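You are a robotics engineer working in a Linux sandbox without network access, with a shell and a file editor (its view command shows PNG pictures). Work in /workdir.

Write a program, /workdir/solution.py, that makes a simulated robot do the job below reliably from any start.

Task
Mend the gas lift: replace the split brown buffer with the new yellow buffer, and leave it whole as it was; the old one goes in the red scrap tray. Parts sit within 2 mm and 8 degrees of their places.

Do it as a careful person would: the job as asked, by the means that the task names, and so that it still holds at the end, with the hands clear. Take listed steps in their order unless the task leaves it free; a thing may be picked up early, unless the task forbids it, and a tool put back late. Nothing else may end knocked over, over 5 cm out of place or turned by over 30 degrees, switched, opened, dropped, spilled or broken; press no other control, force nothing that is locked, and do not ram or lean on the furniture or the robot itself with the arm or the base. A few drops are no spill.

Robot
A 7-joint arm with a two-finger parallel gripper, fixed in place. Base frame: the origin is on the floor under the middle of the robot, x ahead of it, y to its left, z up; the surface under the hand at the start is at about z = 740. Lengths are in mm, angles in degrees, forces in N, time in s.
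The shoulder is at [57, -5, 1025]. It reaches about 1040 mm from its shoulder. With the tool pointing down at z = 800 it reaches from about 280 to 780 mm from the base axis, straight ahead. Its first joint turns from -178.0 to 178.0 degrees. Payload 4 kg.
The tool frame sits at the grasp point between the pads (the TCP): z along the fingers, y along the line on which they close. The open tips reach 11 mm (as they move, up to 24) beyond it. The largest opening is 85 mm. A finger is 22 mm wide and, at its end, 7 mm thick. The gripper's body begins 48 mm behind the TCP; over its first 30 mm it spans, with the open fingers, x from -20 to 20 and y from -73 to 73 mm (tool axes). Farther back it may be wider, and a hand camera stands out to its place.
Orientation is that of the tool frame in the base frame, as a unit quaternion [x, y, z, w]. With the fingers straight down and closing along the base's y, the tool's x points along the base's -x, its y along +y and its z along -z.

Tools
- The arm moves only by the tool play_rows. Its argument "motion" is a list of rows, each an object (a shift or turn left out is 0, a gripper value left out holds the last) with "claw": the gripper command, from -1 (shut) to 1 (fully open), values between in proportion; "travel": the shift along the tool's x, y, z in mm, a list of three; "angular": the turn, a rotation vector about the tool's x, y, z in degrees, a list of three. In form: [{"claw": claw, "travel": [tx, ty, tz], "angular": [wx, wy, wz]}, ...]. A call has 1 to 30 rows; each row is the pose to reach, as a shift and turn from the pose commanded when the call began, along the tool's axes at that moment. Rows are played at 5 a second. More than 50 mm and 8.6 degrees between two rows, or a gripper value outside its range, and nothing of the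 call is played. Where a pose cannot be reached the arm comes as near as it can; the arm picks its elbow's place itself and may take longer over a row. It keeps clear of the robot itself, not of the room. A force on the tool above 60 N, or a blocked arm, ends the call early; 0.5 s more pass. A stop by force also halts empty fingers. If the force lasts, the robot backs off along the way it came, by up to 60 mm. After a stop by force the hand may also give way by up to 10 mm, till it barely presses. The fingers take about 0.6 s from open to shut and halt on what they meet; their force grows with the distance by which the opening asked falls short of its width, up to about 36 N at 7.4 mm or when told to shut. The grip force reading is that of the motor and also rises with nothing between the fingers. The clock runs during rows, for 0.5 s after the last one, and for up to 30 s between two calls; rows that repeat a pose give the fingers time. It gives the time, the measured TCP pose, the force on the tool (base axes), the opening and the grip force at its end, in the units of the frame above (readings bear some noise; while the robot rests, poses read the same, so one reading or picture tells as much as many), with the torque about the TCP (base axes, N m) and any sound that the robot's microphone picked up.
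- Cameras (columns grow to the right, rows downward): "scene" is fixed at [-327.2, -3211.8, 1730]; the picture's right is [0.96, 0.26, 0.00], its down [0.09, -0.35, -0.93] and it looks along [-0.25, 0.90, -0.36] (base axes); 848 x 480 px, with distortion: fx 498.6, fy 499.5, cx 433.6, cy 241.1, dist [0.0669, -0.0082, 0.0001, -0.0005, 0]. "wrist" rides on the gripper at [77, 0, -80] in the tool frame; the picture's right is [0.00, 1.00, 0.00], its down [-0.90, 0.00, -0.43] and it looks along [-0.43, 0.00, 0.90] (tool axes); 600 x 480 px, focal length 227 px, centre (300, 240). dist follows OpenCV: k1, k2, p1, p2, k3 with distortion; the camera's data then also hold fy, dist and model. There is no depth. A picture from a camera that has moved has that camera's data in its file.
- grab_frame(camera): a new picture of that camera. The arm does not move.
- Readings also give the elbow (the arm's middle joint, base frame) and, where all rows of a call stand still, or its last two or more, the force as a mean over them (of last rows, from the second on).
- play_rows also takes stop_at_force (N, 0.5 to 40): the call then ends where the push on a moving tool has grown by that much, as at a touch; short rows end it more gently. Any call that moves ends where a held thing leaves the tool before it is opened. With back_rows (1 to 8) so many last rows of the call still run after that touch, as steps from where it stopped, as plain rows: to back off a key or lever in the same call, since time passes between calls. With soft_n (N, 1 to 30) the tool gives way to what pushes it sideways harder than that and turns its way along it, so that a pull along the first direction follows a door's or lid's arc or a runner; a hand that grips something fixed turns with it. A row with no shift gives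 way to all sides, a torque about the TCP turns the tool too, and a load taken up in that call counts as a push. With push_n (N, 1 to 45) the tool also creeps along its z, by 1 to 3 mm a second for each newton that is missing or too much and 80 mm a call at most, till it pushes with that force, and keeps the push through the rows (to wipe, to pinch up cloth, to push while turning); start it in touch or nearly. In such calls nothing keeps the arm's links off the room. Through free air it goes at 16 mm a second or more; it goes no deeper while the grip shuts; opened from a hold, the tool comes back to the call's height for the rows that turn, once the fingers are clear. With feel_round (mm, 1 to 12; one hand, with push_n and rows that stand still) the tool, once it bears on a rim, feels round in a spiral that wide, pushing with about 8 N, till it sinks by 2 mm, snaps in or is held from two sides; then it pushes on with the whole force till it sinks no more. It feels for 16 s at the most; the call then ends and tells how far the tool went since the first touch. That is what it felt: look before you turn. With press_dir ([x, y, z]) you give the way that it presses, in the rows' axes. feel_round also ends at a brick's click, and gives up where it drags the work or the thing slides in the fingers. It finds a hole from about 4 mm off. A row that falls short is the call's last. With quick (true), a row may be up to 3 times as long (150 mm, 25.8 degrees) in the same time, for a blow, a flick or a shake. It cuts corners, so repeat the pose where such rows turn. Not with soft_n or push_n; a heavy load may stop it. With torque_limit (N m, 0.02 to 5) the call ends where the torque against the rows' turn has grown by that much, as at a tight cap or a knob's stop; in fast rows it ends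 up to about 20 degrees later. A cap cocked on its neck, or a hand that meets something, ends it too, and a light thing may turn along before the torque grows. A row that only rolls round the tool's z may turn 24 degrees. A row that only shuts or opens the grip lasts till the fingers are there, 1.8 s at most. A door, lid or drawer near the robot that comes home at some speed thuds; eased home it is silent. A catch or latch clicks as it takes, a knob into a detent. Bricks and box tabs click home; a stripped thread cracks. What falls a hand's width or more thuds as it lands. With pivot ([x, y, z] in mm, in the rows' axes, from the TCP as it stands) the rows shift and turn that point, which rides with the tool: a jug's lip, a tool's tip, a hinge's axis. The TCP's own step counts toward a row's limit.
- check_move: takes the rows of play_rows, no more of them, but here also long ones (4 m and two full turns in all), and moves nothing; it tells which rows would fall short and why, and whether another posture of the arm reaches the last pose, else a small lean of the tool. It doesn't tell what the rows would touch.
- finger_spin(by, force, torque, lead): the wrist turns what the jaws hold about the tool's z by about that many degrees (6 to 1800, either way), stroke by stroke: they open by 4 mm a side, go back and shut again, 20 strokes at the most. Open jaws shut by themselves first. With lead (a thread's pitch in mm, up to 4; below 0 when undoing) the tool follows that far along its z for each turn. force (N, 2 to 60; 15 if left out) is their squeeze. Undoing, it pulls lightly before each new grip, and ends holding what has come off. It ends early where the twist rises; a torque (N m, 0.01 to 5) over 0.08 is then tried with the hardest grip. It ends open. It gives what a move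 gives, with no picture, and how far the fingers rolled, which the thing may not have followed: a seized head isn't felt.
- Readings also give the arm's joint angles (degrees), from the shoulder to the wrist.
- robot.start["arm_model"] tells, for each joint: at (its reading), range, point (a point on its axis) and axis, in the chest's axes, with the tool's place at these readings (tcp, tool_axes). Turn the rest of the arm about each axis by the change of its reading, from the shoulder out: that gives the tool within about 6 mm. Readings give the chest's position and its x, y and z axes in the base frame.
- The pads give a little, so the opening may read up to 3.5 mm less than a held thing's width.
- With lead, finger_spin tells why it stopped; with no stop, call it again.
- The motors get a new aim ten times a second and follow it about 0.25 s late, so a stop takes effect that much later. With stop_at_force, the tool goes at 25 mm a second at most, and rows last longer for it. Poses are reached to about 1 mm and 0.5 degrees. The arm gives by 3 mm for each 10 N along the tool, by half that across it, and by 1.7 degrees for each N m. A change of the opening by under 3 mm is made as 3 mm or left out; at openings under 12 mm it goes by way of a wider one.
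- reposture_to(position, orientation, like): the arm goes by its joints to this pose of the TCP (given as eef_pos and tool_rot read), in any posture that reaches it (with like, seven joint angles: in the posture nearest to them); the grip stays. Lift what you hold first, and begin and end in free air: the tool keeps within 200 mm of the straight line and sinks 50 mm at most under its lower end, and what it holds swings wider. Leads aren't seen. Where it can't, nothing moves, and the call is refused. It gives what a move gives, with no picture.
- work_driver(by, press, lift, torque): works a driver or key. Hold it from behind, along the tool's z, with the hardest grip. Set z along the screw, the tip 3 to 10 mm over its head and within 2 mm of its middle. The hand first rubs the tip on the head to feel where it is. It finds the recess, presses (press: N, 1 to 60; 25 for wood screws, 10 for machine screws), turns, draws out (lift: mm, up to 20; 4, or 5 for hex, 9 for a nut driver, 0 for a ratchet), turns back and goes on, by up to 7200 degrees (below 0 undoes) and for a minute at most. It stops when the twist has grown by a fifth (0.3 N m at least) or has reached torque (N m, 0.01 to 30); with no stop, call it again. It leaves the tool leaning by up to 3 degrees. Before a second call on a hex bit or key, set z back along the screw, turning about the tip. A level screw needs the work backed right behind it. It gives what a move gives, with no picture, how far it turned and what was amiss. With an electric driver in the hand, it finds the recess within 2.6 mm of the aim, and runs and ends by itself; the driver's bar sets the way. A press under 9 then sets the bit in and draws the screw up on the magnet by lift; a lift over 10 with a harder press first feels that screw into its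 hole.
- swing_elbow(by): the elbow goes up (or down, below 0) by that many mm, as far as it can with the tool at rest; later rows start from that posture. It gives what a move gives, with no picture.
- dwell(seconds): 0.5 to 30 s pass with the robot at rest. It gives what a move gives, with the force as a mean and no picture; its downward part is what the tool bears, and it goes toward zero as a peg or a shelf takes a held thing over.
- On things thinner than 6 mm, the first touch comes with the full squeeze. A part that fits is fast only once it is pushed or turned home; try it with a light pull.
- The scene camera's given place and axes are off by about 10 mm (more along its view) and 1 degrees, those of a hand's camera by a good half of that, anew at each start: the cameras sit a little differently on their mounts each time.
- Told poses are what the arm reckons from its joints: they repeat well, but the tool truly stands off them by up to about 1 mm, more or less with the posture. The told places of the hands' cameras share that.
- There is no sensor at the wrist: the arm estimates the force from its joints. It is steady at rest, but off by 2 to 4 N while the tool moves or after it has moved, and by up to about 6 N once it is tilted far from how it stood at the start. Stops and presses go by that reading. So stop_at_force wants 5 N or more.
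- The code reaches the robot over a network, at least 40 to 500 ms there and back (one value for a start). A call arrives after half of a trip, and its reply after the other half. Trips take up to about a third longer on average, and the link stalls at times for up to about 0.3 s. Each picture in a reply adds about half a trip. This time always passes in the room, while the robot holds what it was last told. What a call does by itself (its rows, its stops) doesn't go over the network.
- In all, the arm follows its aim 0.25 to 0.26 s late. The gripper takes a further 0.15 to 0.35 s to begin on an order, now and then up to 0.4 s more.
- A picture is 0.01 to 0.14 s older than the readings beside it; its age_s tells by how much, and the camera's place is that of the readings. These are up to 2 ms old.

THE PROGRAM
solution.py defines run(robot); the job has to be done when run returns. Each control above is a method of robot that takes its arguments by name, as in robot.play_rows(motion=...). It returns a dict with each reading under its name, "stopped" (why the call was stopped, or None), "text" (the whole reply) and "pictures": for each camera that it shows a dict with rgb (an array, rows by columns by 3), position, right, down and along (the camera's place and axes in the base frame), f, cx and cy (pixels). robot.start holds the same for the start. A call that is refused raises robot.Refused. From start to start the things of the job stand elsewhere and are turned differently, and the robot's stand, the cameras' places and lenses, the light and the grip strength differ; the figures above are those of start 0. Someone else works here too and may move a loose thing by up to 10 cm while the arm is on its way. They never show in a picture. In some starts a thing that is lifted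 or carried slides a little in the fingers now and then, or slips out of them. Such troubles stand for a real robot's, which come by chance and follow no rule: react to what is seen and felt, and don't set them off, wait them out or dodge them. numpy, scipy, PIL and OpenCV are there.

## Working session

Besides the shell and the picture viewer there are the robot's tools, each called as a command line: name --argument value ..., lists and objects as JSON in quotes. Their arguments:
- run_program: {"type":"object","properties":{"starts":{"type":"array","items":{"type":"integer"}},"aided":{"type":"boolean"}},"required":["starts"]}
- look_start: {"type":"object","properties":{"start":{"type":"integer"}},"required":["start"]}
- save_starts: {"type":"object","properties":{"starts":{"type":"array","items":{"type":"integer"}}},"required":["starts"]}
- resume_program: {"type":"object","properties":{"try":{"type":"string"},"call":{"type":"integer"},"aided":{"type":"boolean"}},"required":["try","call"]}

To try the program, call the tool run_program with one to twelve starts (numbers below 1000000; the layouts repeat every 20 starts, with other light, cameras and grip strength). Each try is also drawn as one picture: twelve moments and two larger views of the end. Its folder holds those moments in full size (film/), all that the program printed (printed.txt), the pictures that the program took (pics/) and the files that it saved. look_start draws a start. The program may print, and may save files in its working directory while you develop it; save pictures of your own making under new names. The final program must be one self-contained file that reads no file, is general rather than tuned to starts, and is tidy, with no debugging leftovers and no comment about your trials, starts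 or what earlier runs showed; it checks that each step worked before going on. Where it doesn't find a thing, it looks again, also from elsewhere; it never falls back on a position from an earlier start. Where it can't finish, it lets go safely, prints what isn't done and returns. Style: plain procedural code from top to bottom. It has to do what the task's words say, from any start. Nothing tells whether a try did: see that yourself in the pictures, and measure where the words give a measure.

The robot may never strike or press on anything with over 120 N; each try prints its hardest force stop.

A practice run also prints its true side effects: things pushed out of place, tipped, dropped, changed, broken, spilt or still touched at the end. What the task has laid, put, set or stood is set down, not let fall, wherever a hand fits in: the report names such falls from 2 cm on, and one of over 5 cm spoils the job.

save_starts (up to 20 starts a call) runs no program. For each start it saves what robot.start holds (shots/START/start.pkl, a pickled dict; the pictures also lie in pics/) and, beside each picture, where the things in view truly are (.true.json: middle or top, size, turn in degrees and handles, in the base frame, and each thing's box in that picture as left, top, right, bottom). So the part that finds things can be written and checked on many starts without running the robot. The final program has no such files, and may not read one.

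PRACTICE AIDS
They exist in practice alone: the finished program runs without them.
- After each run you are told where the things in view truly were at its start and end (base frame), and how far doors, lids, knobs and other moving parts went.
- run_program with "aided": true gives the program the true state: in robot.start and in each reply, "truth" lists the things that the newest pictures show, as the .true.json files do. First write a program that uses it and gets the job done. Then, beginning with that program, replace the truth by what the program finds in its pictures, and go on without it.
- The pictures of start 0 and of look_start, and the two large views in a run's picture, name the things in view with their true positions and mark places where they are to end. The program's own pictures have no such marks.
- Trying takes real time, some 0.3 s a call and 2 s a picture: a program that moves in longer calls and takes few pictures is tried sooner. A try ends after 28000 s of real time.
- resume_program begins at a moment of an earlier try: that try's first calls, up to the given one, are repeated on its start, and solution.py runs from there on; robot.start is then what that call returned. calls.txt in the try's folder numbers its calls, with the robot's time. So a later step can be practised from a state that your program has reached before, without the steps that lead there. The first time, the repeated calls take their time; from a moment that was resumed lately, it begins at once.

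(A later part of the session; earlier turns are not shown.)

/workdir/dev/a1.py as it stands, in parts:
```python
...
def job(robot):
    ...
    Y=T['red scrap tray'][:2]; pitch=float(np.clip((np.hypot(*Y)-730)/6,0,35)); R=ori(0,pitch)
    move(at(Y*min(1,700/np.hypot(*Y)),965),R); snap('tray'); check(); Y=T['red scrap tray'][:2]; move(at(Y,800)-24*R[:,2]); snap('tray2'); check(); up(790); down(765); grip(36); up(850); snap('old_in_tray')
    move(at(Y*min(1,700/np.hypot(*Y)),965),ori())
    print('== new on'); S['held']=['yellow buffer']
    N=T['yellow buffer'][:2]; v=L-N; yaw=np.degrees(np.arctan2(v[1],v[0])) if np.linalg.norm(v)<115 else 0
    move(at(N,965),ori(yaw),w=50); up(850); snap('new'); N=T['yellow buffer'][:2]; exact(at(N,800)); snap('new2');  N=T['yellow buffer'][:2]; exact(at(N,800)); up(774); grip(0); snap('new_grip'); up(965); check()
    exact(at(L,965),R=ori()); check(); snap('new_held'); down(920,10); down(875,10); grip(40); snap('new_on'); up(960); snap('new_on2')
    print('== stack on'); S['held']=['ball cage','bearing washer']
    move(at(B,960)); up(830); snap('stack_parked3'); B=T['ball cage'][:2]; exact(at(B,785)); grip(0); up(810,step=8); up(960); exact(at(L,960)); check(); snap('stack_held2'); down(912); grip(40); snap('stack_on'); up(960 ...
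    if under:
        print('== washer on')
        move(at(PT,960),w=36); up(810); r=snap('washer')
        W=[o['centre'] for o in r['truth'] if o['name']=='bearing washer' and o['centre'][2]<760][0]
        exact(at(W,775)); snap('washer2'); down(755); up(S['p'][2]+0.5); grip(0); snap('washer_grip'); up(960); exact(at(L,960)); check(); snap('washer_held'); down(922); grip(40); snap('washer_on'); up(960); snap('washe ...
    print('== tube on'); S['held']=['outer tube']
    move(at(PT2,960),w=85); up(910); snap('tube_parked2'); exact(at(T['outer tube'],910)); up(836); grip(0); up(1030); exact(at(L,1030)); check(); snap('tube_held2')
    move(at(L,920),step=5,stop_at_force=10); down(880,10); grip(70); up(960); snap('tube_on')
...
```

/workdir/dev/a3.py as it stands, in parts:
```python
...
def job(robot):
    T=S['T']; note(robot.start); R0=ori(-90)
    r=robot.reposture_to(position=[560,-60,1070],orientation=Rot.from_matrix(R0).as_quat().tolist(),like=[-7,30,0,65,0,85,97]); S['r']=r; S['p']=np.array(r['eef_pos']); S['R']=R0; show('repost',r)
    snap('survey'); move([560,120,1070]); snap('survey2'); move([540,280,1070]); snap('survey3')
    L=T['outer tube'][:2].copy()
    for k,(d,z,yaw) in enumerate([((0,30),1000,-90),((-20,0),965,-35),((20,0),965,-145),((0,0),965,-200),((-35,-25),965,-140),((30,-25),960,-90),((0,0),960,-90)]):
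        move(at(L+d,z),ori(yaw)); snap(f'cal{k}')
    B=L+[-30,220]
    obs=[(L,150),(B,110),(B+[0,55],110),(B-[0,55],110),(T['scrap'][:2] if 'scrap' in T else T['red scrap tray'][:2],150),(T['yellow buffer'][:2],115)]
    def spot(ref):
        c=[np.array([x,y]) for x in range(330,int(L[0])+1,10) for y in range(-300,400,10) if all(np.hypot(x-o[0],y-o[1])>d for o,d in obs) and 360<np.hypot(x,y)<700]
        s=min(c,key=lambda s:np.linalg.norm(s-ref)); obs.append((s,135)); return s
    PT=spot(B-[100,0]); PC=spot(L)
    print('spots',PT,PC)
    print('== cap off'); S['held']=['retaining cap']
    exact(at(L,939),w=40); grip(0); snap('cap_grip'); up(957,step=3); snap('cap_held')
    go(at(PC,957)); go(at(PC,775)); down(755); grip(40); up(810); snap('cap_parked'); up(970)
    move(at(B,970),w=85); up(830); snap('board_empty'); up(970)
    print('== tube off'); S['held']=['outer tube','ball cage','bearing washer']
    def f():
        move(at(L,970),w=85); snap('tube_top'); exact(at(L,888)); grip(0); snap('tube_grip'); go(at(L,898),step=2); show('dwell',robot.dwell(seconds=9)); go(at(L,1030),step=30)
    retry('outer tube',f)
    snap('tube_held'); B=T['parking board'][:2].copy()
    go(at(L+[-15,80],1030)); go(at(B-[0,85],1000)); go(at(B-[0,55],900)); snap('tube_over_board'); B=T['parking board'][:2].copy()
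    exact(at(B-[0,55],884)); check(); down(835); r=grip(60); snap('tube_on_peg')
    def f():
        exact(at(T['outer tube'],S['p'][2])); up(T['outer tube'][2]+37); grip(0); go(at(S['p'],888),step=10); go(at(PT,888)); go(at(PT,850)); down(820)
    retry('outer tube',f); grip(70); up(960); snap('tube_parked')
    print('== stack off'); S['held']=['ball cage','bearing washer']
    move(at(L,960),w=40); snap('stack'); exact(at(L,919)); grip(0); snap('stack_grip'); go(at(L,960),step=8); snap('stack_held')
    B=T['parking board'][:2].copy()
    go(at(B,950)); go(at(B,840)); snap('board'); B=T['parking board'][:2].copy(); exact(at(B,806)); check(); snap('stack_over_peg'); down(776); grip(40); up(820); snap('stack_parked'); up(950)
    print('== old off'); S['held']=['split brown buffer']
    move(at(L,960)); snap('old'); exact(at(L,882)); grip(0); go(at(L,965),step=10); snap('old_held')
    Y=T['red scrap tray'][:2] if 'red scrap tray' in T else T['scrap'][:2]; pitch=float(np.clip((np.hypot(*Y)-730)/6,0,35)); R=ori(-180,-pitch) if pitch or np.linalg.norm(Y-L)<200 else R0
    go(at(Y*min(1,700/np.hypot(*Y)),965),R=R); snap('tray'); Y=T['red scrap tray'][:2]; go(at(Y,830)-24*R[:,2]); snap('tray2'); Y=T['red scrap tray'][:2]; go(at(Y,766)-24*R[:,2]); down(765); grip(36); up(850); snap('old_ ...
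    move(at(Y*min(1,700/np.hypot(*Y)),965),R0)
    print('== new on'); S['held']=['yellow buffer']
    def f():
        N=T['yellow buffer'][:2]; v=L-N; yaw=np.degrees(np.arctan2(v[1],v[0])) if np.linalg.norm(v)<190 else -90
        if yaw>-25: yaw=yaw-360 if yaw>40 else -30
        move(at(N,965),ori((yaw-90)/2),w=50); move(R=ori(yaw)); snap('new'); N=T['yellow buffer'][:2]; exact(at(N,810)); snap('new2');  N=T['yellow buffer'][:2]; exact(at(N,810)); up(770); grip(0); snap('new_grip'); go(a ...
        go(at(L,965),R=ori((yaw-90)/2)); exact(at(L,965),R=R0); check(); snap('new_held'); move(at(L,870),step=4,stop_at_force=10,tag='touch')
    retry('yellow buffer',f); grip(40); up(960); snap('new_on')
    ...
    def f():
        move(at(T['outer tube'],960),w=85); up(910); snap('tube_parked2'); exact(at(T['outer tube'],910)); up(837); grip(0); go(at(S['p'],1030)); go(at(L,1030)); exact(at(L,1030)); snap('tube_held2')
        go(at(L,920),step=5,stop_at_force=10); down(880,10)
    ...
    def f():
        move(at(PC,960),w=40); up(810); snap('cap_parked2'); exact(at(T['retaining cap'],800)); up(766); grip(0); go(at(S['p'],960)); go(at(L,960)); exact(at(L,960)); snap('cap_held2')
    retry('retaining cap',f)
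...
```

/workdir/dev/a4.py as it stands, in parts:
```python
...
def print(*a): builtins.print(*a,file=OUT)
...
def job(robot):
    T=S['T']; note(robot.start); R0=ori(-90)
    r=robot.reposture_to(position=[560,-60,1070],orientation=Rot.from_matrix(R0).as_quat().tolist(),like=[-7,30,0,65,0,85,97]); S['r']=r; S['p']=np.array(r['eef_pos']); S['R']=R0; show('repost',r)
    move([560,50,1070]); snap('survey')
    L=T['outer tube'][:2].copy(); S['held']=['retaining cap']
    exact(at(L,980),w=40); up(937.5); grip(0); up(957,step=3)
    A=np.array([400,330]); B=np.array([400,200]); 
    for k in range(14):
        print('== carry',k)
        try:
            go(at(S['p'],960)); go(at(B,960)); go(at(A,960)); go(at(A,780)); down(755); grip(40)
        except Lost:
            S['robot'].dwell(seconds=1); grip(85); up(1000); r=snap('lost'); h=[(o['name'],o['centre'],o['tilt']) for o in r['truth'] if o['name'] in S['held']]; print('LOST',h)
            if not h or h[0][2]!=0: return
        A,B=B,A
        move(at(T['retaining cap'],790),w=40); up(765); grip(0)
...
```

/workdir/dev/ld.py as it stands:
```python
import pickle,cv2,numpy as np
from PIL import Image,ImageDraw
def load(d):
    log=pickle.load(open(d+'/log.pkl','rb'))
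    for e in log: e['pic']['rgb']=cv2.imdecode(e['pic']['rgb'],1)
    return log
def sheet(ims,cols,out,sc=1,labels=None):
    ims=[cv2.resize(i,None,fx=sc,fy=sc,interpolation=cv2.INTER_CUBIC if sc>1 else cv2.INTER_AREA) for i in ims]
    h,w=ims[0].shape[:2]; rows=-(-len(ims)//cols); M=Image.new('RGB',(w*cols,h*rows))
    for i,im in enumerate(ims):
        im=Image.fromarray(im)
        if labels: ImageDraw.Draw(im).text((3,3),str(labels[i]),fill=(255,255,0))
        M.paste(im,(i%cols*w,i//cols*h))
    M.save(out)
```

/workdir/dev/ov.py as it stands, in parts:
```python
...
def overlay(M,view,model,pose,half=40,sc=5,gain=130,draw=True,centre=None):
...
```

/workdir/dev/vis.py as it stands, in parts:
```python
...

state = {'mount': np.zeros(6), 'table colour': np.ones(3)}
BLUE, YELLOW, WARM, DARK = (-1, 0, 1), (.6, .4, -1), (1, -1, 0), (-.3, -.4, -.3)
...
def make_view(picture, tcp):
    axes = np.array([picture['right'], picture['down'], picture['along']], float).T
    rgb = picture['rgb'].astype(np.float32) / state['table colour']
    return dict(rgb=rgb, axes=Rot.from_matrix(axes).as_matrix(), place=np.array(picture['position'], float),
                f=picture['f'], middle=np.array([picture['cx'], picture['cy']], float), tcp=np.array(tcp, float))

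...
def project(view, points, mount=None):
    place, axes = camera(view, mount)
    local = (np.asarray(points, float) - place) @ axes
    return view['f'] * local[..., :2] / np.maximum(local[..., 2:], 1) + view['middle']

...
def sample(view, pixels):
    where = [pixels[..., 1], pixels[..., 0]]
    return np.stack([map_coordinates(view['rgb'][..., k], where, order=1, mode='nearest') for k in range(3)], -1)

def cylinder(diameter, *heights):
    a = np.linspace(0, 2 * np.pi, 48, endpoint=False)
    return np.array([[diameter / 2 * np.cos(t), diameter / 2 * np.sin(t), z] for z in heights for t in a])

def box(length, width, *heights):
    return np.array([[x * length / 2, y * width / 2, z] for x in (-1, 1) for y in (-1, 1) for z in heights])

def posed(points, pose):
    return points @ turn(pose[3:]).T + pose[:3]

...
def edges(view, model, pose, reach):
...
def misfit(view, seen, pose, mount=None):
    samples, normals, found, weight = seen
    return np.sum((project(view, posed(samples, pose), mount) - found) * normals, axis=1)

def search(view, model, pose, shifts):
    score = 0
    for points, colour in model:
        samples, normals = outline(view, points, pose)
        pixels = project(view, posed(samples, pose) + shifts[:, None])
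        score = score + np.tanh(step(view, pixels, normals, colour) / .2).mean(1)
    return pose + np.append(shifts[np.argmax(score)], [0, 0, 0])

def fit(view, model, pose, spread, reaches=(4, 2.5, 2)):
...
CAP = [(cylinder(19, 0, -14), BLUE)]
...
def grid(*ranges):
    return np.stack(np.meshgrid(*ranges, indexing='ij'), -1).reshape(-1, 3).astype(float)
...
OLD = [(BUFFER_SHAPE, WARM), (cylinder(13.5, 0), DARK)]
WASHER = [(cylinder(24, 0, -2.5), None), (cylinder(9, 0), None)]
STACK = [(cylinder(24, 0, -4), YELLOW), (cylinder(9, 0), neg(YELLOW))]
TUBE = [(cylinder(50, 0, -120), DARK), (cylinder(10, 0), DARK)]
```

```bash
cd /workdir; cat > /tmp/t5.py <<'E'
import sys,glob,pickle; sys.path.insert(0,'dev')
from ld import *
from vis import *
import vis; from ov import overlay
np.set_printoptions(precision=1,suppress=True,linewidth=200,floatmode='fixed')
C=pickle.load(open('/tmp/cal.pkl','rb'))
LOG={d:{e['tag']:e for e in load(d) if 'held' in e['tag'] or e['tag'] in('cal6','new_grip')} for d in C}
def test(tags,M,name,dz,z0,show=None):
    R=[];res=[]
    for d in C:
      for t in tags:
        log=LOG[d]; state['mount'],state['table colour'],L=C[d]
        Lt=np.array([o['centre'] for o in log['cal6']['truth'] if o['name']=='outer tube'][0]); off=np.append(L[:2]-Lt[:2],0)
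        e=log[t]; v=make_view(e['pic'],e['p'])
        T=[np.array(o['centre'])+[0,0,dz]+off for o in e['truth'] if o['name']==name]
        if not T: continue
        T=min(T,key=lambda c:np.linalg.norm(c-v['tcp']-[0,0,z0]))
        p=search(v,M,np.append(T,[0,0,0]),grid([0],np.arange(-2,2.1,.3),[0]))
        p1,q=fit(v,M,p,[1,5,0,0,0,0],(2,2))
        s=edges(v,M,p1,2.5); m=-misfit(v,s,p1); m[s[3]<.5]=np.nan
        ang=np.degrees(np.arctan2(s[1][:,1],s[1][:,0]))
        res.append([[np.nanmedian(np.append(m[k*90:k*90+90][np.abs((ang[k*90:k*90+90]-a+180)%360-180)<23],np.nan)) for a in range(-90,270,45)] for k in range(len(M))])
        p2,q=fit(v,M,p1,[1,5,8,0,0,0],(2,2))
        R.append(np.concatenate([p1[1:2]-T[1],p2[1:3]-T[1:],[q*10]]))
    R=np.array(R); print(tags,'y(zfix), y, z, q: mean',R.mean(0),'sd',R.std(0).round(2).tolist()); print('   outward px top,,right,,bottom,,left',np.nanmean(res,0).tolist().__repr__() and np.nanmean(res,0).ravel())
import warnings; warnings.simplefilter('ignore')
if __name__=='__main__':
    test(['cap_held2'],CAP,'retaining cap',7,-12)
    test(['washer_held2'],WASHER,'bearing washer',1.25,-15)
    test(['stack_held','stack_held2'],STACK+[(cylinder(24,0,-6.5),None)],'ball cage',2,-12)
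    test(['new_held'],[(np.vstack([cylinder(22,0,-22),cylinder(24,-1,-21)]),YELLOW),(cylinder(13,0),DARK)],'yellow buffer',11,-8)
    test(['tube_held2','tube_held'],TUBE,'outer tube',60,23)
E
time python3 /tmp/t5.py
```

```text
['cap_held2'] y(zfix), y, z, q: mean [-0.1 -2.3 -3.1  7.3] sd [0.44, 0.44, 0.75, 0.62]
   outward px top,,right,,bottom,,left [-0.4 -0.1 -0.3 -0.8 -0.8 -1.3 -0.4 -0.6]
['washer_held2'] y(zfix), y, z, q: mean [-0.1 -1.8 -2.3  6.6] sd [0.44, 0.44, 0.41, 0.2]
   outward px top,,right,,bottom,,left [-0.5 -0.4 -0.9 -0.4 -0.3 -0.3 -0.4 -0.5  0.0 -0.0 -0.5 -1.8 -1.9 -1.5 -0.8 -0.1]
['stack_held', 'stack_held2'] y(zfix), y, z, q: mean [ 0.5 -3.1 -3.9  7.1] sd [0.59, 0.59, 0.63, 0.43]
   outward px top,,right,,bottom,,left [-2.2 -2.1 -0.9 -0.3 -0.2 -0.6 -1.3 -2.0 -0.2 -0.2 -0.8 -0.9 -1.3 -0.9 -0.8 -0.3 -1.6 -1.4 -0.9 -0.1 -0.1 -0.3 -0.6 -1.5]
['new_held'] y(zfix), y, z, q: mean [ 0.9 -2.4 -3.8  6.6] sd [0.42, 0.55, 0.83, 0.42]
   outward px top,,right,,bottom,,left [-1.7 -1.7 -0.4  1.0  1.5  0.4 -1.0 -1.9  0.0 -0.1 -0.2 -0.2 -0.3 -0.5 -0.6  0.1]
['tube_held2', 'tube_held'] y(zfix), y, z, q: mean [-1.0 -1.6 -0.7  4.3] sd [0.58, 1.07, 0.82, 0.55]
   outward px top,,right,,bottom,,left [-0.6 -0.1 -0.2 -0.1 -0.2  0.8  0.2  0.2 -0.6 -0.7 -0.9 -1.0 -1.2 -1.6 -1.5 -1.2]
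real	0m6.823s
user	0m6.722s
sys	0m0.287s
```

```bash
cd /workdir; cat > /tmp/t6.py <<'E'
import sys,glob,pickle; sys.path.insert(0,'dev')
from ld import *
from vis import *
np.set_printoptions(precision=0,suppress=True,linewidth=200,floatmode='fixed')
for d in ('runs/014_start6','runs/014_start15','runs/014_start8'):
    log={e['tag']:e for e in load(d)}
    im=log['washer_held2']['pic']['rgb'].astype(float)
    for t,x0,x1,y in (('tube_held2',235,285,200),('cal6',255,285,235)):
        im=log[t]['pic']['rgb'].astype(float)
        row=im[y,x0:x1+30].mean(1); k=np.argmin(np.diff(row)); print(d[-2:],t,row[max(k-5,0):k+7])
    im=log['cap_held2']['pic']['rgb'].astype(float); b=im[280:330,290:312,2]-im[280:330,290:312,0]
    x=290+np.argmax(b[5:15].sum(0)); col=im[280:340,x-1:x+2].mean(1); k=np.argmax(np.diff(col[:,0])); print(col[k-5:k+7].T)
E
python3 /tmp/t6.py
```

```text
t6 tube_held2 [114. 111. 109. 109. 103.  86.  65.  55.  64.  81.  87.  84.]
t6 cal6 [118. 118. 119. 120. 115.  90.  52.  25.  17.  17.  18.  21.]
[[ 28.  28.  28.  28.  33.  61.  98. 119. 121. 120. 119. 117.]
 [ 42.  43.  44.  43.  47.  76. 113. 134. 137. 137. 135. 133.]
 [ 64.  65.  67.  65.  64.  83. 110. 123. 123. 122. 121. 119.]]
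15 tube_held2 [107. 103. 101.  99.  97. 105.  68.  40.  48.  48.  50.  44.]
15 cal6 [117. 118. 115. 110. 113. 132.  31.  34.  30.  27.  25.  21.]
[[ 27.  29.  29.  30.  29.  12. 132. 118. 114. 114. 114. 115.]
 [ 42.  45.  46.  46.  47.  30. 151. 138. 133. 132. 133. 135.]
 [ 64.  68.  70.  70.  67.  41. 146. 123. 117. 116. 118. 119.]]
t8 tube_held2 [168. 165. 161. 159. 161. 144.  92.  77.  82.  87.  98. 102.]
t8 cal6 [194. 195. 195. 195. 200. 196. 114.  51.  48.  45.  40.  37.]
[[ 49.  49.  52.  51.  59. 116. 183. 187. 185. 185. 186. 185.]
 [ 69.  71.  74.  76.  82. 139. 205. 209. 207. 207. 208. 207.]
 [101. 104. 110. 109. 106. 144. 192. 186. 181. 181. 183. 182.]]
```

```bash
cd /workdir; cat > /tmp/t7.py <<'E'
exec(open('/tmp/t5.py').read().split("if __name__")[0])
def bore(d,t):
    p=cylinder(d,0); p[:,2]=-t*(.5-p[:,1]/d); return p
test(['cap_held2'],[(cylinder(18.5,0,-13.7),BLUE)],'retaining cap',7,-12)
test(['washer_held2'],[(cylinder(23.5,0,-2.5),None),(bore(8.5,2),None)],'bearing washer',1.25,-15)
test(['stack_held','stack_held2'],[(cylinder(23.5,-.3,-3.3),YELLOW),(cylinder(8.6,-.3),neg(YELLOW)),(cylinder(23.5,-.3,-6.5),None)],'ball cage',2,-12)
test(['stack_held','stack_held2'],[(cylinder(23.5,-.3,-3.3),YELLOW),(cylinder(23.5,-.3,-6.5),None)],'ball cage',2,-12)
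test(['new_held'],[(np.vstack([cylinder(21,0,-22),cylinder(23.5,-1,-21)]),YELLOW),(cylinder(12.8,0),DARK)],'yellow buffer',11,-8)
test(['new_held'],[(cylinder(23,0,-20),YELLOW),(cylinder(12.8,0),DARK)],'yellow buffer',11,-8)
test(['tube_held2','tube_held'],[(cylinder(49,0,-120),DARK),(cylinder(8.8,0),DARK)],'outer tube',60,23)
E
time python3 /tmp/t7.py
```

```text
['cap_held2'] y(zfix), y, z, q: mean [ 0.1 -0.5 -0.9  7.2] sd [0.48, 0.48, 0.8, 0.62]
   outward px top,,right,,bottom,,left [-0.1 -0.0 -0.2 -0.3 -0.1 -0.6 -0.1 -0.1]
['washer_held2'] y(zfix), y, z, q: mean [-0.1 -0.1  0.0  8.8] sd [0.4, 0.46, 0.32, 0.32]
   outward px top,,right,,bottom,,left [-0.1  0.1 -0.7  0.0  0.1  0.1 -0.8 -0.1  0.4  0.2  0.1  0.2  0.2  0.2 -0.1  0.1]
['stack_held', 'stack_held2'] y(zfix), y, z, q: mean [ 0.0 -1.3 -1.5  7.8] sd [0.59, 0.52, 0.58, 0.51]
   outward px top,,right,,bottom,,left [-0.9 -1.1 -0.3 -0.0 -0.0 -0.2 -0.7 -1.4  0.5  0.4 -0.5 -0.7 -1.3 -0.8 -0.4  0.3 -0.6 -0.5 -0.4  0.1  0.0  0.0 -0.2 -0.5]
['stack_held', 'stack_held2'] y(zfix), y, z, q: mean [-0.2 -1.5 -1.6  8.9] sd [0.5, 0.49, 0.5, 0.32]
   outward px top,,right,,bottom,,left [-0.4 -0.8 -0.3 -0.3 -0.4 -0.5 -0.7 -1.1 -0.1 -0.1 -0.4 -0.2 -0.4 -0.3 -0.2 -0.1]
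['new_held'] y(zfix), y, z, q: mean [ 0.9 -1.5 -2.7  6.5] sd [0.46, 0.56, 0.82, 0.45]
   outward px top,,right,,bottom,,left [-1.4 -1.4 -0.4  1.3  1.8  1.0 -0.9 -1.5  0.2  0.0 -0.1 -0.1 -0.2 -0.2 -0.3  0.4]
['new_held'] y(zfix), y, z, q: mean [ 0.9  0.3 -0.7  7.5] sd [0.43, 0.47, 0.74, 0.51]
   outward px top,,right,,bottom,,left [-0.1 -0.3 -0.4  0.7  0.9  0.3 -0.8 -0.5  0.2  0.0 -0.1 -0.1 -0.2 -0.2 -0.3  0.4]
['tube_held2', 'tube_held'] y(zfix), y, z, q: mean [-0.7  0.7  1.1  6.4] sd [0.67, 0.64, 0.58, 0.44]
   outward px top,,right,,bottom,,left [-0.3 -0.0  0.2  0.3  0.1 -0.3  1.1  0.7  0.2  0.0  0.2  0.4  0.3  0.3 -0.1  0.2]
real	0m6.857s
user	0m6.872s
sys	0m0.180s
```

```bash
cd /workdir; python3 - <<'E'
import json,glob,pickle,numpy as np
for s in range(20):
    T={}
    for f in glob.glob(f'shots/{s}/**/*.true.json',recursive=True):
        j=json.load(open(f)); j=j if isinstance(j,list) else j.get('things',j)
        for o in j:
            if isinstance(o,dict) and 'centre' in o: T[o['name']]=(o['centre'][:2],o.get('yaw'))
    e=pickle.load(open(f'shots/{s}/start.pkl','rb'))
    print(s,{k[-6:]:(int(v[0][0]),int(v[0][1]),int(v[1] or 0)) for k,v in T.items() if k in('outer tube','red scrap tray','yellow buffer','parking board') or 'leaf' in k},np.round(e['eef_pos']).astype(int).tolist())
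print(e.keys()); print(e['arm_model'])
E
```

```text
0 {'buffer': (665, -78, 49), 'r tube': (556, 50, -90), 'p tray': (647, -199, 33)} [427, -308, 1112]
1 {'buffer': (604, 15, 170), 'r tube': (556, 150, -90)} [314, -207, 1197]
2 {'buffer': (546, -99, 130), 'r tube': (606, 50, -90)} [373, -57, 1194]
3 {'r tube': (606, 150, -90)} [372, -59, 1203]
4 {'buffer': (683, -45, -165), 'r tube': (706, 50, -90)} [352, -133, 1189]
5 {'buffer': (546, 140, -22), 'r tube': (656, 100, -90)} [358, 113, 1150]
6 {'buffer': (664, 7, 73), 'r tube': (656, 150, -90)} [377, 19, 1142]
7 {'buffer': (405, 73, -37), 'r tube': (556, 150, -90), 'p tray': (604, -99, -160), ' board': (526, 370, -90)} [450, 99, 1083]
8 {'r tube': (556, 100, -90), ' board': (526, 320, -90)} [279, 253, 1113]
9 {'buffer': (700, 29, -25), 'r tube': (606, 150, -90)} [343, 154, 1171]
10 {'buffer': (646, -157, -10), 'r tube': (606, 50, -90)} [459, -104, 1083]
11 {'buffer': (647, -72, 121), 'r tube': (556, 150, -90)} [354, -128, 1208]
12 {'buffer': (436, -110, -142), 'r tube': (556, 0, -90)} [361, -107, 1209]
13 {'buffer': (434, -72, 158), 'r tube': (556, 0, -90)} [368, -78, 1198]
14 {'buffer': (505, -30, 83), 'r tube': (606, 150, -90)} [344, -152, 1194]
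15 {'r tube': (656, 100, -90)} [432, -158, 1148]
16 {'buffer': (682, 17, 65), 'r tube': (556, 150, -90)} [357, 119, 1210]
17 {'buffer': (697, -70, 121), 'r tube': (606, 100, -90)} [368, 78, 1159]
18 {'buffer': (560, -109, 54), 'r tube': (656, 100, -90)} [455, 70, 1113]
19 {'buffer': (571, -123, 177), 'r tube': (556, 150, -90)} [375, 37, 1155]
dict_keys(['stopped', 'text', 't', 'eef_pos', 'tool_rot', 'wrist_force', 'ft_torque', 'gripper_width', 'grip_force', 'joint angles', 'elbow', 'chest position', 'chest axes', 'pictures', 'arm_model'])
{'at': [110.88, -23.9, 72.38, 87.66, 23.01, 99.14, 143.75], 'range': [[-175.0, 175.0], [-126.0, 126.0], [-175.0, 175.0], [2.0, 145.0], [-175.0, 175.0], [-117.0, 117.0], [-175.0, 175.0]], 'point': [[60.0, 0.0, -128.4], [65.0, 1.9, 0.0], [101.4, -75.5, 192.3], [128.0, -150.6, 387.1], [290.3, -24.7, 422.9], [374.6, 37.1, 439.9], [374.7, 37.4, 272.4]], 'axis': [[0.0, 0.0, 1.0], [-0.9343, -0.3564, 0.0], [-0.1444, 0.3786, -0.9142], [-0.5934, 0.7062, 0.3862], [-0.7971, -0.5823, -0.1599], [-0.59, 0.8074, 0.0003], [-0.0007, -0.0009, 1.0]], 'slides': [False, False, False, False, False, False, False], 'tcp': [374.7, 37.5, 130.4], 'tool_axes': [[-1.0, 0.0017, -0.0007], [0.0017, 1.0, 0.0009], [0.0007, 0.0009, -1.0]]}
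```

```bash
cd /workdir; cat > /tmp/t8.py <<'E'
import sys,glob,pickle; sys.path.insert(0,'dev')
from ld import *
from vis import *
np.set_printoptions(precision=2,suppress=True,linewidth=200,floatmode='fixed')
C=pickle.load(open('/tmp/cal.pkl','rb'))
R={}
def ring(r): return cylinder(2*r,0)
K=[('cal0','retaining cap',7,ring(5)),('survey2','retaining cap',7,ring(4)),('cap_parked2','retaining cap',7,ring(5)),('cap_held2','retaining cap',7,ring(5)),
('new','yellow buffer',11,ring(9)),('new2','yellow buffer',11,ring(9)),('new_held','yellow buffer',11,ring(9)),('new_on','yellow buffer',11,ring(9.5)[4:20]),
('old','split brown buffer',11,ring(9.5)[4:20]),('old_held','split brown buffer',11,ring(9)),('old_in_tray','split brown buffer',11,ring(9)),
('board','parking board',None,ring(5)+[18,25,0]),('survey3','parking board',None,ring(5)+[15,25,0]),('tray2','red scrap tray',None,ring(30)),('cal2','red scrap tray',None,ring(30)),
('stack','ball cage',2,ring(10.5)),('stack_parked2','ball cage',2,ring(10.5)),('stack_held2','ball cage',2,ring(10.5)),('washer_parked2','bearing washer',1,ring(9)),('washer_on','bearing washer',1,ring(9)),('washer_held2','bearing washer',1,ring(8)),
('tube_parked2','outer tube',60,ring(17)),('tube_parked','outer tube',60,ring(17)),('tube_held2','outer tube',60,ring(17))]
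for d in C:
    log={e['tag']:e for e in load(d)}
    state['mount'],state['table colour'],L=C[d]
    for t,name,dz,pts in K:
        e=log[t]; v=make_view(e['pic'],e['p'])
        T=[np.array(o['centre']) for o in e['truth'] if o['name']==name]
        if not T: continue
        T=min(T,key=lambda c:np.linalg.norm(c-v['tcp']))
        T=T+[0,0,dz] if dz is not None else np.array([T[0],T[1],754 if 'board' in name else 744])
        c=np.median(sample(v,project(v,T+pts)),0)+.03
        R.setdefault((t,name),[]).append([np.log(c[0]/c[1]),np.log(c[2]/c[1]),c.mean()])
    for t,(y0,y1,x0,x1) in (('cap_parked2',(100,200,200,400)),('new2',(50,200,100,500)),('survey',(0,270,150,350)),('tube_parked2',(50,150,150,250))):
        v=make_view(log[t]['pic'],log[t]['p']); c=cv2.GaussianBlur(v['rgb'],(0,0),.8)[y0:y1,x0:x1].reshape(-1,3)+.03
        f=np.stack([np.log(c[:,0]/c[:,1]),np.log(c[:,2]/c[:,1]),c.mean(1)],1)
        R.setdefault((t,'table'),[]).extend(np.percentile(f,[15,85],axis=0))
for k,a in R.items(): a=np.array(a); print('%-40s'%(k,),a.min(0),np.median(a,0),a.max(0))
E
python3 /tmp/t8.py
```

```text
('cal0', 'retaining cap')                [-0.41  0.55  0.71] [-0.39  0.57  0.81] [-0.35  0.59  0.93]
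('survey2', 'retaining cap')             [-0.43  0.48  0.80] [-0.34  0.54  0.91] [-0.21  0.59  1.02]
('cap_parked2', 'retaining cap')         [-0.40  0.53  0.57] [-0.35  0.55  0.67] [-0.31  0.58  0.73]
('cap_held2', 'retaining cap')           [-0.34  0.45  0.29] [-0.25  0.48  0.31] [-0.18  0.53  0.34]
('new', 'yellow buffer')                 [ 0.22 -0.92  0.89] [ 0.27 -0.84  1.06] [ 0.29 -0.75  1.21]
('new2', 'yellow buffer')                [ 0.27 -1.22  0.66] [ 0.30 -1.01  0.86] [ 0.33 -0.86  1.08]
('new_held', 'yellow buffer')            [ 0.28 -1.13  0.41] [ 0.30 -0.97  0.46] [ 0.32 -0.82  0.55]
('new_on', 'yellow buffer')              [ 0.27 -1.12  0.57] [ 0.31 -0.98  0.76] [ 0.32 -0.84  0.82]
('old', 'split brown buffer')            [ 0.37 -0.17  0.32] [ 0.44 -0.13  0.39] [ 0.47 -0.09  0.43]
('old_held', 'split brown buffer')       [ 0.38 -0.18  0.21] [ 0.42 -0.13  0.25] [ 0.46 -0.09  0.30]
('old_in_tray', 'split brown buffer')    [ 0.43 -0.13  0.46] [ 0.46 -0.12  0.50] [ 0.47 -0.10  0.59]
('board', 'parking board')               [ 0.26 -0.19  0.81] [ 0.30 -0.17  0.90] [ 0.31 -0.16  1.04]
('survey3', 'parking board')             [ 0.26 -0.20  0.85] [ 0.30 -0.18  0.99] [ 0.31 -0.15  1.09]
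('tray2', 'red scrap tray')              [0.66 0.01 0.55] [0.90 0.02 0.67] [0.93 0.04 0.75]
('cal2', 'red scrap tray')               [ 0.02 -0.01  0.27] [0.95 0.02 0.69] [1.00 0.06 0.74]
('stack', 'ball cage')                   [ 0.22 -0.73  0.48] [ 0.25 -0.38  0.61] [ 0.28 -0.10  0.70]
('stack_parked2', 'ball cage')           [ 0.31 -0.84  0.58] [ 0.33 -0.58  0.67] [ 0.36 -0.33  0.83]
('stack_held2', 'ball cage')             [ 0.29 -1.03  0.38] [ 0.33 -0.82  0.43] [ 0.36 -0.44  0.54]
('washer_parked2', 'bearing washer')     [0.08 0.06 0.66] [0.10 0.09 0.76] [0.12 0.11 0.85]
('washer_on', 'bearing washer')          [0.06 0.07 0.59] [0.09 0.09 0.63] [0.10 0.10 0.75]
('washer_held2', 'bearing washer')       [0.07 0.07 0.52] [0.09 0.09 0.63] [0.11 0.10 0.73]
('tube_parked2', 'outer tube')           [0.12 0.09 0.28] [0.14 0.10 0.31] [0.15 0.12 0.34]
('tube_parked', 'outer tube')            [0.11 0.09 0.29] [0.13 0.10 0.32] [0.15 0.12 0.34]
('tube_held2', 'outer tube')             [0.08 0.04 0.17] [0.10 0.08 0.22] [0.14 0.11 0.25]
('cap_parked2', 'table')                 [-0.04 -0.01  0.89] [-0.01  0.00  1.01] [0.01 0.02 1.19]
('new2', 'table')                        [-0.04 -0.01  0.61] [-0.01  0.00  1.02] [0.73 0.05 1.17]
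('survey', 'table')                      [-0.04 -0.01  0.60] [-0.01  0.00  1.00] [0.25 0.03 1.23]
('tube_parked2', 'table')                [-0.05 -0.02  0.80] [-0.03 -0.00  0.89] [-0.01  0.01  1.05]
```

```bash
cd /workdir; cat >> dev/vis.py <<'E'
def bore(d,t):
    p=cylinder(d,0); p[:,2]=-t*(.5-p[:,1]/d); return p
CAP=[(cylinder(18.5,0,-13.7),BLUE)]
WASHER=[(cylinder(23.5,0,-2.5),None),(bore(8.5,2),None)]
STACK=[(cylinder(23.2,-.3,-3.2),YELLOW),(cylinder(23.2,-.3,-6.5),None)]
NEW=[(cylinder(23.4,-1,-21),YELLOW),(cylinder(12.8,-1),DARK)]
TUBE=[(cylinder(49.3,.5,-120),DARK),(cylinder(9,.5),DARK)]
BOARD=[(box(56,170,0,-14),WARM)]
TRAY=[(np.vstack([box(130,100,0),box(120,90,-35)]),WARM)]
E
cat > /tmp/t9.py <<'E'
import sys,glob,pickle; sys.path.insert(0,'dev')
from ld import *
from vis import *
import vis; from ov import overlay
np.set_printoptions(precision=1,suppress=True,linewidth=220,floatmode='fixed')
C=pickle.load(open('/tmp/cal.pkl','rb')); ims=[];lab=[]
tags=('survey3','board_empty','tube_over_board','board','stack_over_peg','stack_parked','stack_parked2','washer_parked2')
R=[];W=[]
for d in C:
    log={e['tag']:e for e in load(d)}
    state['mount'],state['table colour'],L=C[d]
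    Lt=np.array([o['centre'] for o in log['cal6']['truth'] if o['name']=='outer tube'][0]); off=np.append(L[:2]-Lt[:2],0)
    r=[]
    for t in tags:
        e=log[t]; v=make_view(e['pic'],e['p'])
        T=[o for o in e['truth'] if o['name']=='parking board'] or T
        p0=np.array([*T[0]['centre'][:2],754,0,0,T[0]['yaw']+90]); p0[:3]+=off
        p,q=fit(v,BOARD,p0,[5,5,0,0,0,3])
        r.append([*(p-p0)[[0,1,5]],q*10])
        if d[-2:] in('t3','15'): ims.append(overlay(vis,v,BOARD,p,half=120,sc=2,centre=(300,180))); lab.append(t)
    R.append(r)
R=np.array(R)
for k,t in enumerate(tags): print('%-16s'%t,'mean',R[:,k].mean(0),'sd',R[:,k].std(0).round(2).tolist(),'minq',R[:,k,3].min().round(1),'vs close',(R[:,k,:2]-R[:,6,:2]).mean(0),(R[:,k,:2]-R[:,6,:2]).std(0).round(2).tolist())
sheet(ims[:8],4,'/tmp/a.png',1,lab)
E
time python3 /tmp/t9.py
```

```text
survey3          mean [-0.6  0.3  0.1  9.2] sd [0.6, 1.82, 0.15, 1.31] minq 6.2 vs close [-0.8  0.1] [0.69, 1.57]
board_empty      mean [-0.1  0.0  0.0  9.6] sd [0.18, 0.35, 0.13, 0.3] minq 8.8 vs close [-0.3 -0.2] [0.27, 0.26]
tube_over_board  mean [-0.3 -0.0  0.0  7.7] sd [0.27, 0.89, 0.11, 0.17] minq 7.3 vs close [-0.4 -0.2] [0.32, 0.61]
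board            mean [-0.1  0.1  0.0  7.4] sd [0.15, 0.39, 0.15, 0.22] minq 7.0 vs close [-0.2 -0.1] [0.21, 0.21]
stack_over_peg   mean [-0.0  0.0  0.1  6.5] sd [0.19, 0.29, 0.15, 0.35] minq 5.7 vs close [-0.2 -0.2] [0.26, 0.32]
stack_parked     mean [0.1 0.2 0.1 9.2] sd [0.32, 0.47, 0.11, 0.4] minq 8.6 vs close [-0.0  0.0] [0.25, 0.21]
stack_parked2    mean [0.1 0.2 0.1 9.3] sd [0.22, 0.36, 0.14, 0.35] minq 8.9 vs close [0.0 0.0] [0.0, 0.0]
washer_parked2   mean [0.0 0.2 0.0 7.5] sd [0.25, 0.24, 0.17, 0.65] minq 5.6 vs close [-0.1  0.1] [0.23, 0.28]
real	0m7.989s
user	0m7.896s
sys	0m0.196s
```

View /tmp/a.png

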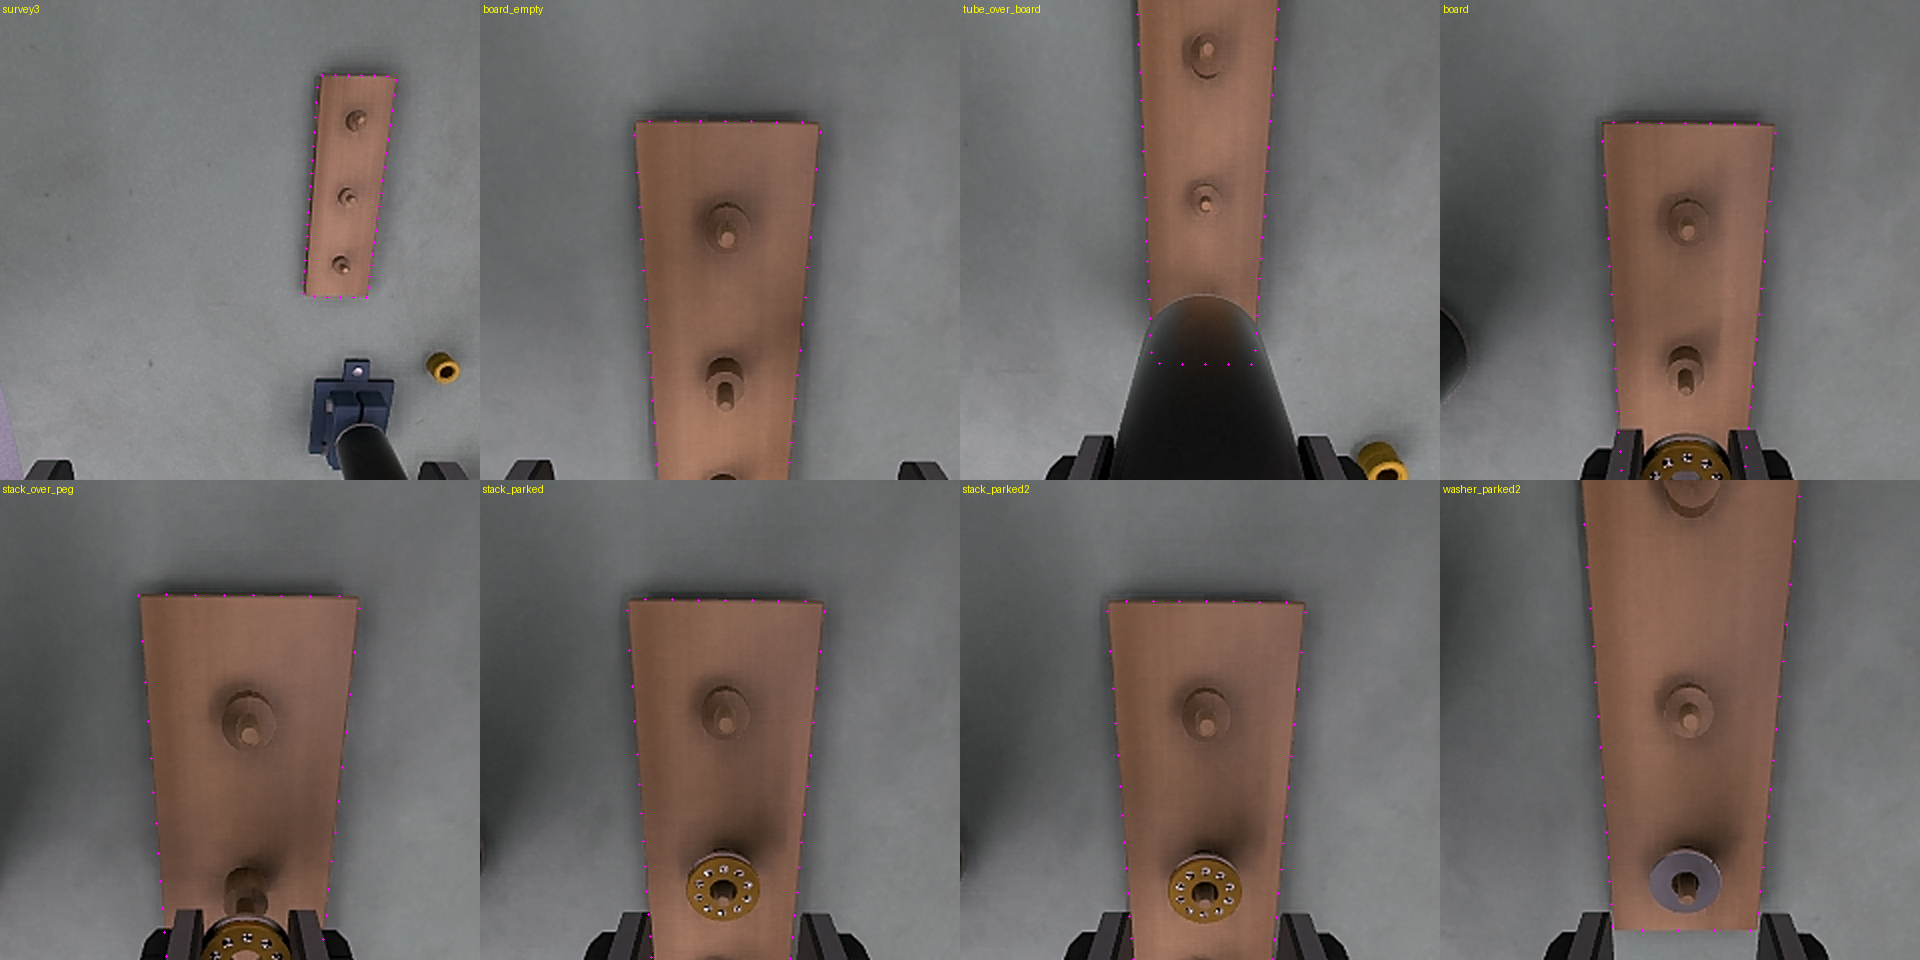

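```bash
cd /workdir; cat >> dev/vis.py <<'E'
THICK={'w':2.5,'c':4}
def pile(discs,held=False):
    h=sum(THICK[d] for d in discs)
    m=[(cylinder(23.4,0,-h),None)]
    if discs[-1]=='c': m=[(cylinder(23.2,-.3,-h),None),(cylinder(23.2,-.3,-3.2),YELLOW)]
    elif held: m.append((bore(8.5,h-.5),None))
    return m,h
E
cat > /tmp/t10.py <<'E'
import sys,glob,pickle; sys.path.insert(0,'dev')
from ld import *
from vis import *
import vis; from ov import overlay
np.set_printoptions(precision=1,suppress=True,linewidth=220,floatmode='fixed')
C=pickle.load(open('/tmp/cal.pkl','rb')); ims=[];lab=[]; R={}; Q={}
for d in C:
    log={e['tag']:e for e in load(d)}
    state['mount'],state['table colour'],L=C[d]
    Lt=np.array([o['centre'] for o in log['cal6']['truth'] if o['name']=='outer tube'][0]); off=np.append(L[:2]-Lt[:2],0)
    for t,py in (('stack',None),('stack_on',None),('washer_on',None),('old',None),('new_on',None),('stack_held',None),('stack_parked2',0),('washer_parked2',-55),('board_empty',0)):
        e=log[t]; v=make_view(e['pic'],e['p'])
        if py is None: base=np.array([*L[:2],900,0,0,0]); play=.5
        else:
            B=[o for o in e['truth'] if o['name']=='parking board'][0]
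            p,q=fit(v,BOARD,np.array([*(B['centre'][:2]+off[:2]),754,0,0,B['yaw']+90]),[5,5,0,0,0,3]); base=np.append(posed(np.array([0,py,12.]),p),[0,0,0]); play=1.5
        r=[]
        for o in ('w','wc','wcw'):
            M,h=pile(o); p0=base+[0,0,h,0,0,0]; p=search(v,M,p0,grid(*[np.linspace(-play,play,7)]*2,[0])); p,q=fit(v,M,p,[play,play,0,0,0,0],(2,2))
            c=np.mean(sample(v,project(v,posed(cylinder(21,0)[:25],p))),0)+.03
            r+=[q*10,*(p-p0)[:2],np.log(c[2]/c[1])*10]
        Q.setdefault(t,[]).append(r)
    for t,M,name,dz in (('tube_parked2',TUBE,'outer tube',60),('tube_parked',TUBE,'outer tube',60),('tube_top',TUBE,'outer tube',60),('tube_on',TUBE,'outer tube',60),('tube_grip',TUBE,'outer tube',60),('cap_parked2',CAP,'retaining cap',7),('end',CAP,'retaining cap',7),('new',NEW,'yellow buffer',11),('new2',NEW,'yellow buffer',11),('new_grip',NEW,'yellow buffer',11),('new_on',NEW,'yellow buffer',11),('old',OLD,'split brown buffer',11),('tray',TRAY,'red scrap tray',18),('tray2',TRAY,'red scrap tray',18),('survey',TRAY,'red scrap tray',18)):
        e=log[t]; v=make_view(e['pic'],e['p']); T=[o for o in e['truth'] if o['name']==name]
        if not T: continue
        p0=np.array([*(T[0]['centre']+off+[0,0,dz]),0,0,T[0]['yaw'] if M is TRAY else 0])
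        p=search(v,M,p0,grid(*[np.arange(-6,6.1,1)]*2,[0])); p,q=fit(v,M,p,[5,5,0,0,0,5*(M is TRAY)])
        R.setdefault(t,[]).append([*(p-p0)[:2],q*10])
        if d[-2:] in('t3',) : ims.append(overlay(vis,v,M,p,half=80,sc=2)); lab.append(t)
print('q,dx,dy,v for w | wc | wcw')
for t,a in Q.items(): a=np.array(a); print('%-15s'%t,'min',a.min(0),'\n'+' '*15,'max',a.max(0))
for t,a in R.items(): a=np.array(a); print('%-15s'%t,len(a),'mean',a.mean(0),'sd',a.std(0).round(2).tolist(),'minq',a[:,2].min().round(1))
sheet(ims,5,'/tmp/a.png',1,lab)
E
time python3 /tmp/t10.py
```

```text
q,dx,dy,v for w | wc | wcw
stack           min [ 5.1 -0.6 -0.3 -7.9  7.9 -0.3 -0.6 -8.9  5.8 -0.6 -0.2 -5.6] 
                max [ 5.9  0.3  0.7 -3.9  8.9  0.3  0.4 -5.0  7.0  0.2  0.8 -2.9]
stack_on        min [ 5.3 -0.5 -0.7 -7.8  7.7 -0.4 -0.7 -8.7  5.2 -0.5 -0.5 -5.1] 
                max [ 6.1  0.1  0.6 -4.1  8.8  0.3  0.1 -4.9  7.0  0.3  0.7 -2.5]
washer_on       min [ 4.8 -0.4 -0.1 -0.8  3.0 -0.4  0.1  0.3  8.3 -0.3 -0.2  0.8] 
                max [ 6.5  0.4  0.7  0.1  3.7  0.5  0.7  0.9 10.0  0.2  0.5  1.0]
old             min [ 1.2 -1.4 -0.1 -0.3  0.7 -0.8 -1.0 -0.5  1.0 -1.9 -0.3 -0.5] 
                max [ 2.5 -0.0  1.8  0.0  1.1  1.4  1.6  0.1  2.7  1.4  1.5  0.2]
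new_on          min [ 1.2 -1.2 -0.8 -1.9  0.6 -0.7 -1.9 -1.3  1.1 -0.4 -1.4 -0.8] 
                max [ 2.4  1.0  2.0 -0.5  1.2  0.8  2.2  0.1  2.3  0.6  1.7  0.1]
stack_held      min [ 1.3 -0.7 -1.4 -0.3  0.9 -2.0 -0.9 -0.3  1.4 -0.9 -1.1 -0.5] 
                max [3.1 0.4 1.6 0.1 1.8 0.9 1.6 0.1 2.8 0.5 1.5 0.1]
stack_parked2   min [ 4.7 -0.9 -2.0 -8.1  7.5 -0.4 -1.1 -8.4  3.9 -0.6 -0.5 -8.9] 
                max [ 6.3  0.9  0.3 -5.1  8.9  0.8  0.1 -5.0  6.1  0.7  2.2 -3.4]
washer_parked2  min [ 7.1 -0.4 -1.5  0.8  2.0 -0.3 -1.3  0.8  4.0 -0.3 -1.5  0.7] 
                max [8.5 1.2 0.4 1.0 2.5 1.2 0.6 1.0 4.9 1.3 0.5 0.9]
board_empty     min [ 1.9 -0.1 -0.7 -2.4  0.9 -1.0 -0.8 -2.3  1.7 -0.1 -0.6 -2.0] 
                max [ 2.9  1.4  0.9 -2.1  1.4  1.8  0.9 -2.1  2.6  1.7  0.9 -1.9]
tube_parked2    12 mean [0.1 0.4 6.4] sd [0.38, 0.33, 0.21] minq 6.0
tube_parked     12 mean [-0.1  0.4  5.5] sd [0.44, 0.51, 0.82] minq 3.6
tube_top        12 mean [0.9 3.6 2.8] sd [2.18, 0.57, 0.2] minq 2.5
tube_on         12 mean [1.2 3.9 3.2] sd [2.07, 1.12, 0.44] minq 2.6
tube_grip       12 mean [0.7 4.9 2.3] sd [1.64, 0.71, 0.35] minq 1.6
cap_parked2     12 mean [-0.1  0.1  9.0] sd [0.21, 0.36, 0.74] minq 7.5
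end             12 mean [0.1 0.1 9.1] sd [0.21, 0.2, 1.0] minq 7.0
new             12 mean [ 0.1 -0.3  9.4] sd [0.63, 0.83, 0.34] minq 8.8
new2            12 mean [-0.1  0.2  9.4] sd [0.57, 0.4, 1.11] minq 5.8
new_grip        12 mean [-0.0  0.3  7.9] sd [0.32, 0.35, 0.55] minq 7.0
new_on          12 mean [-0.1  0.7  4.9] sd [0.38, 0.48, 0.4] minq 3.9
old             12 mean [-0.3  1.4  3.1] sd [0.36, 0.44, 0.27] minq 2.7
tray            12 mean [-0.1  0.5  8.8] sd [1.12, 0.71, 0.46] minq 7.4
tray2           12 mean [0.4 0.2 6.9] sd [0.79, 0.55, 0.35] minq 6.1
survey          11 mean [-0.7  0.6  7.6] sd [1.05, 1.92, 1.02] minq 5.9
real	0m14.243s
user	0m13.939s
sys	0m0.266s
```

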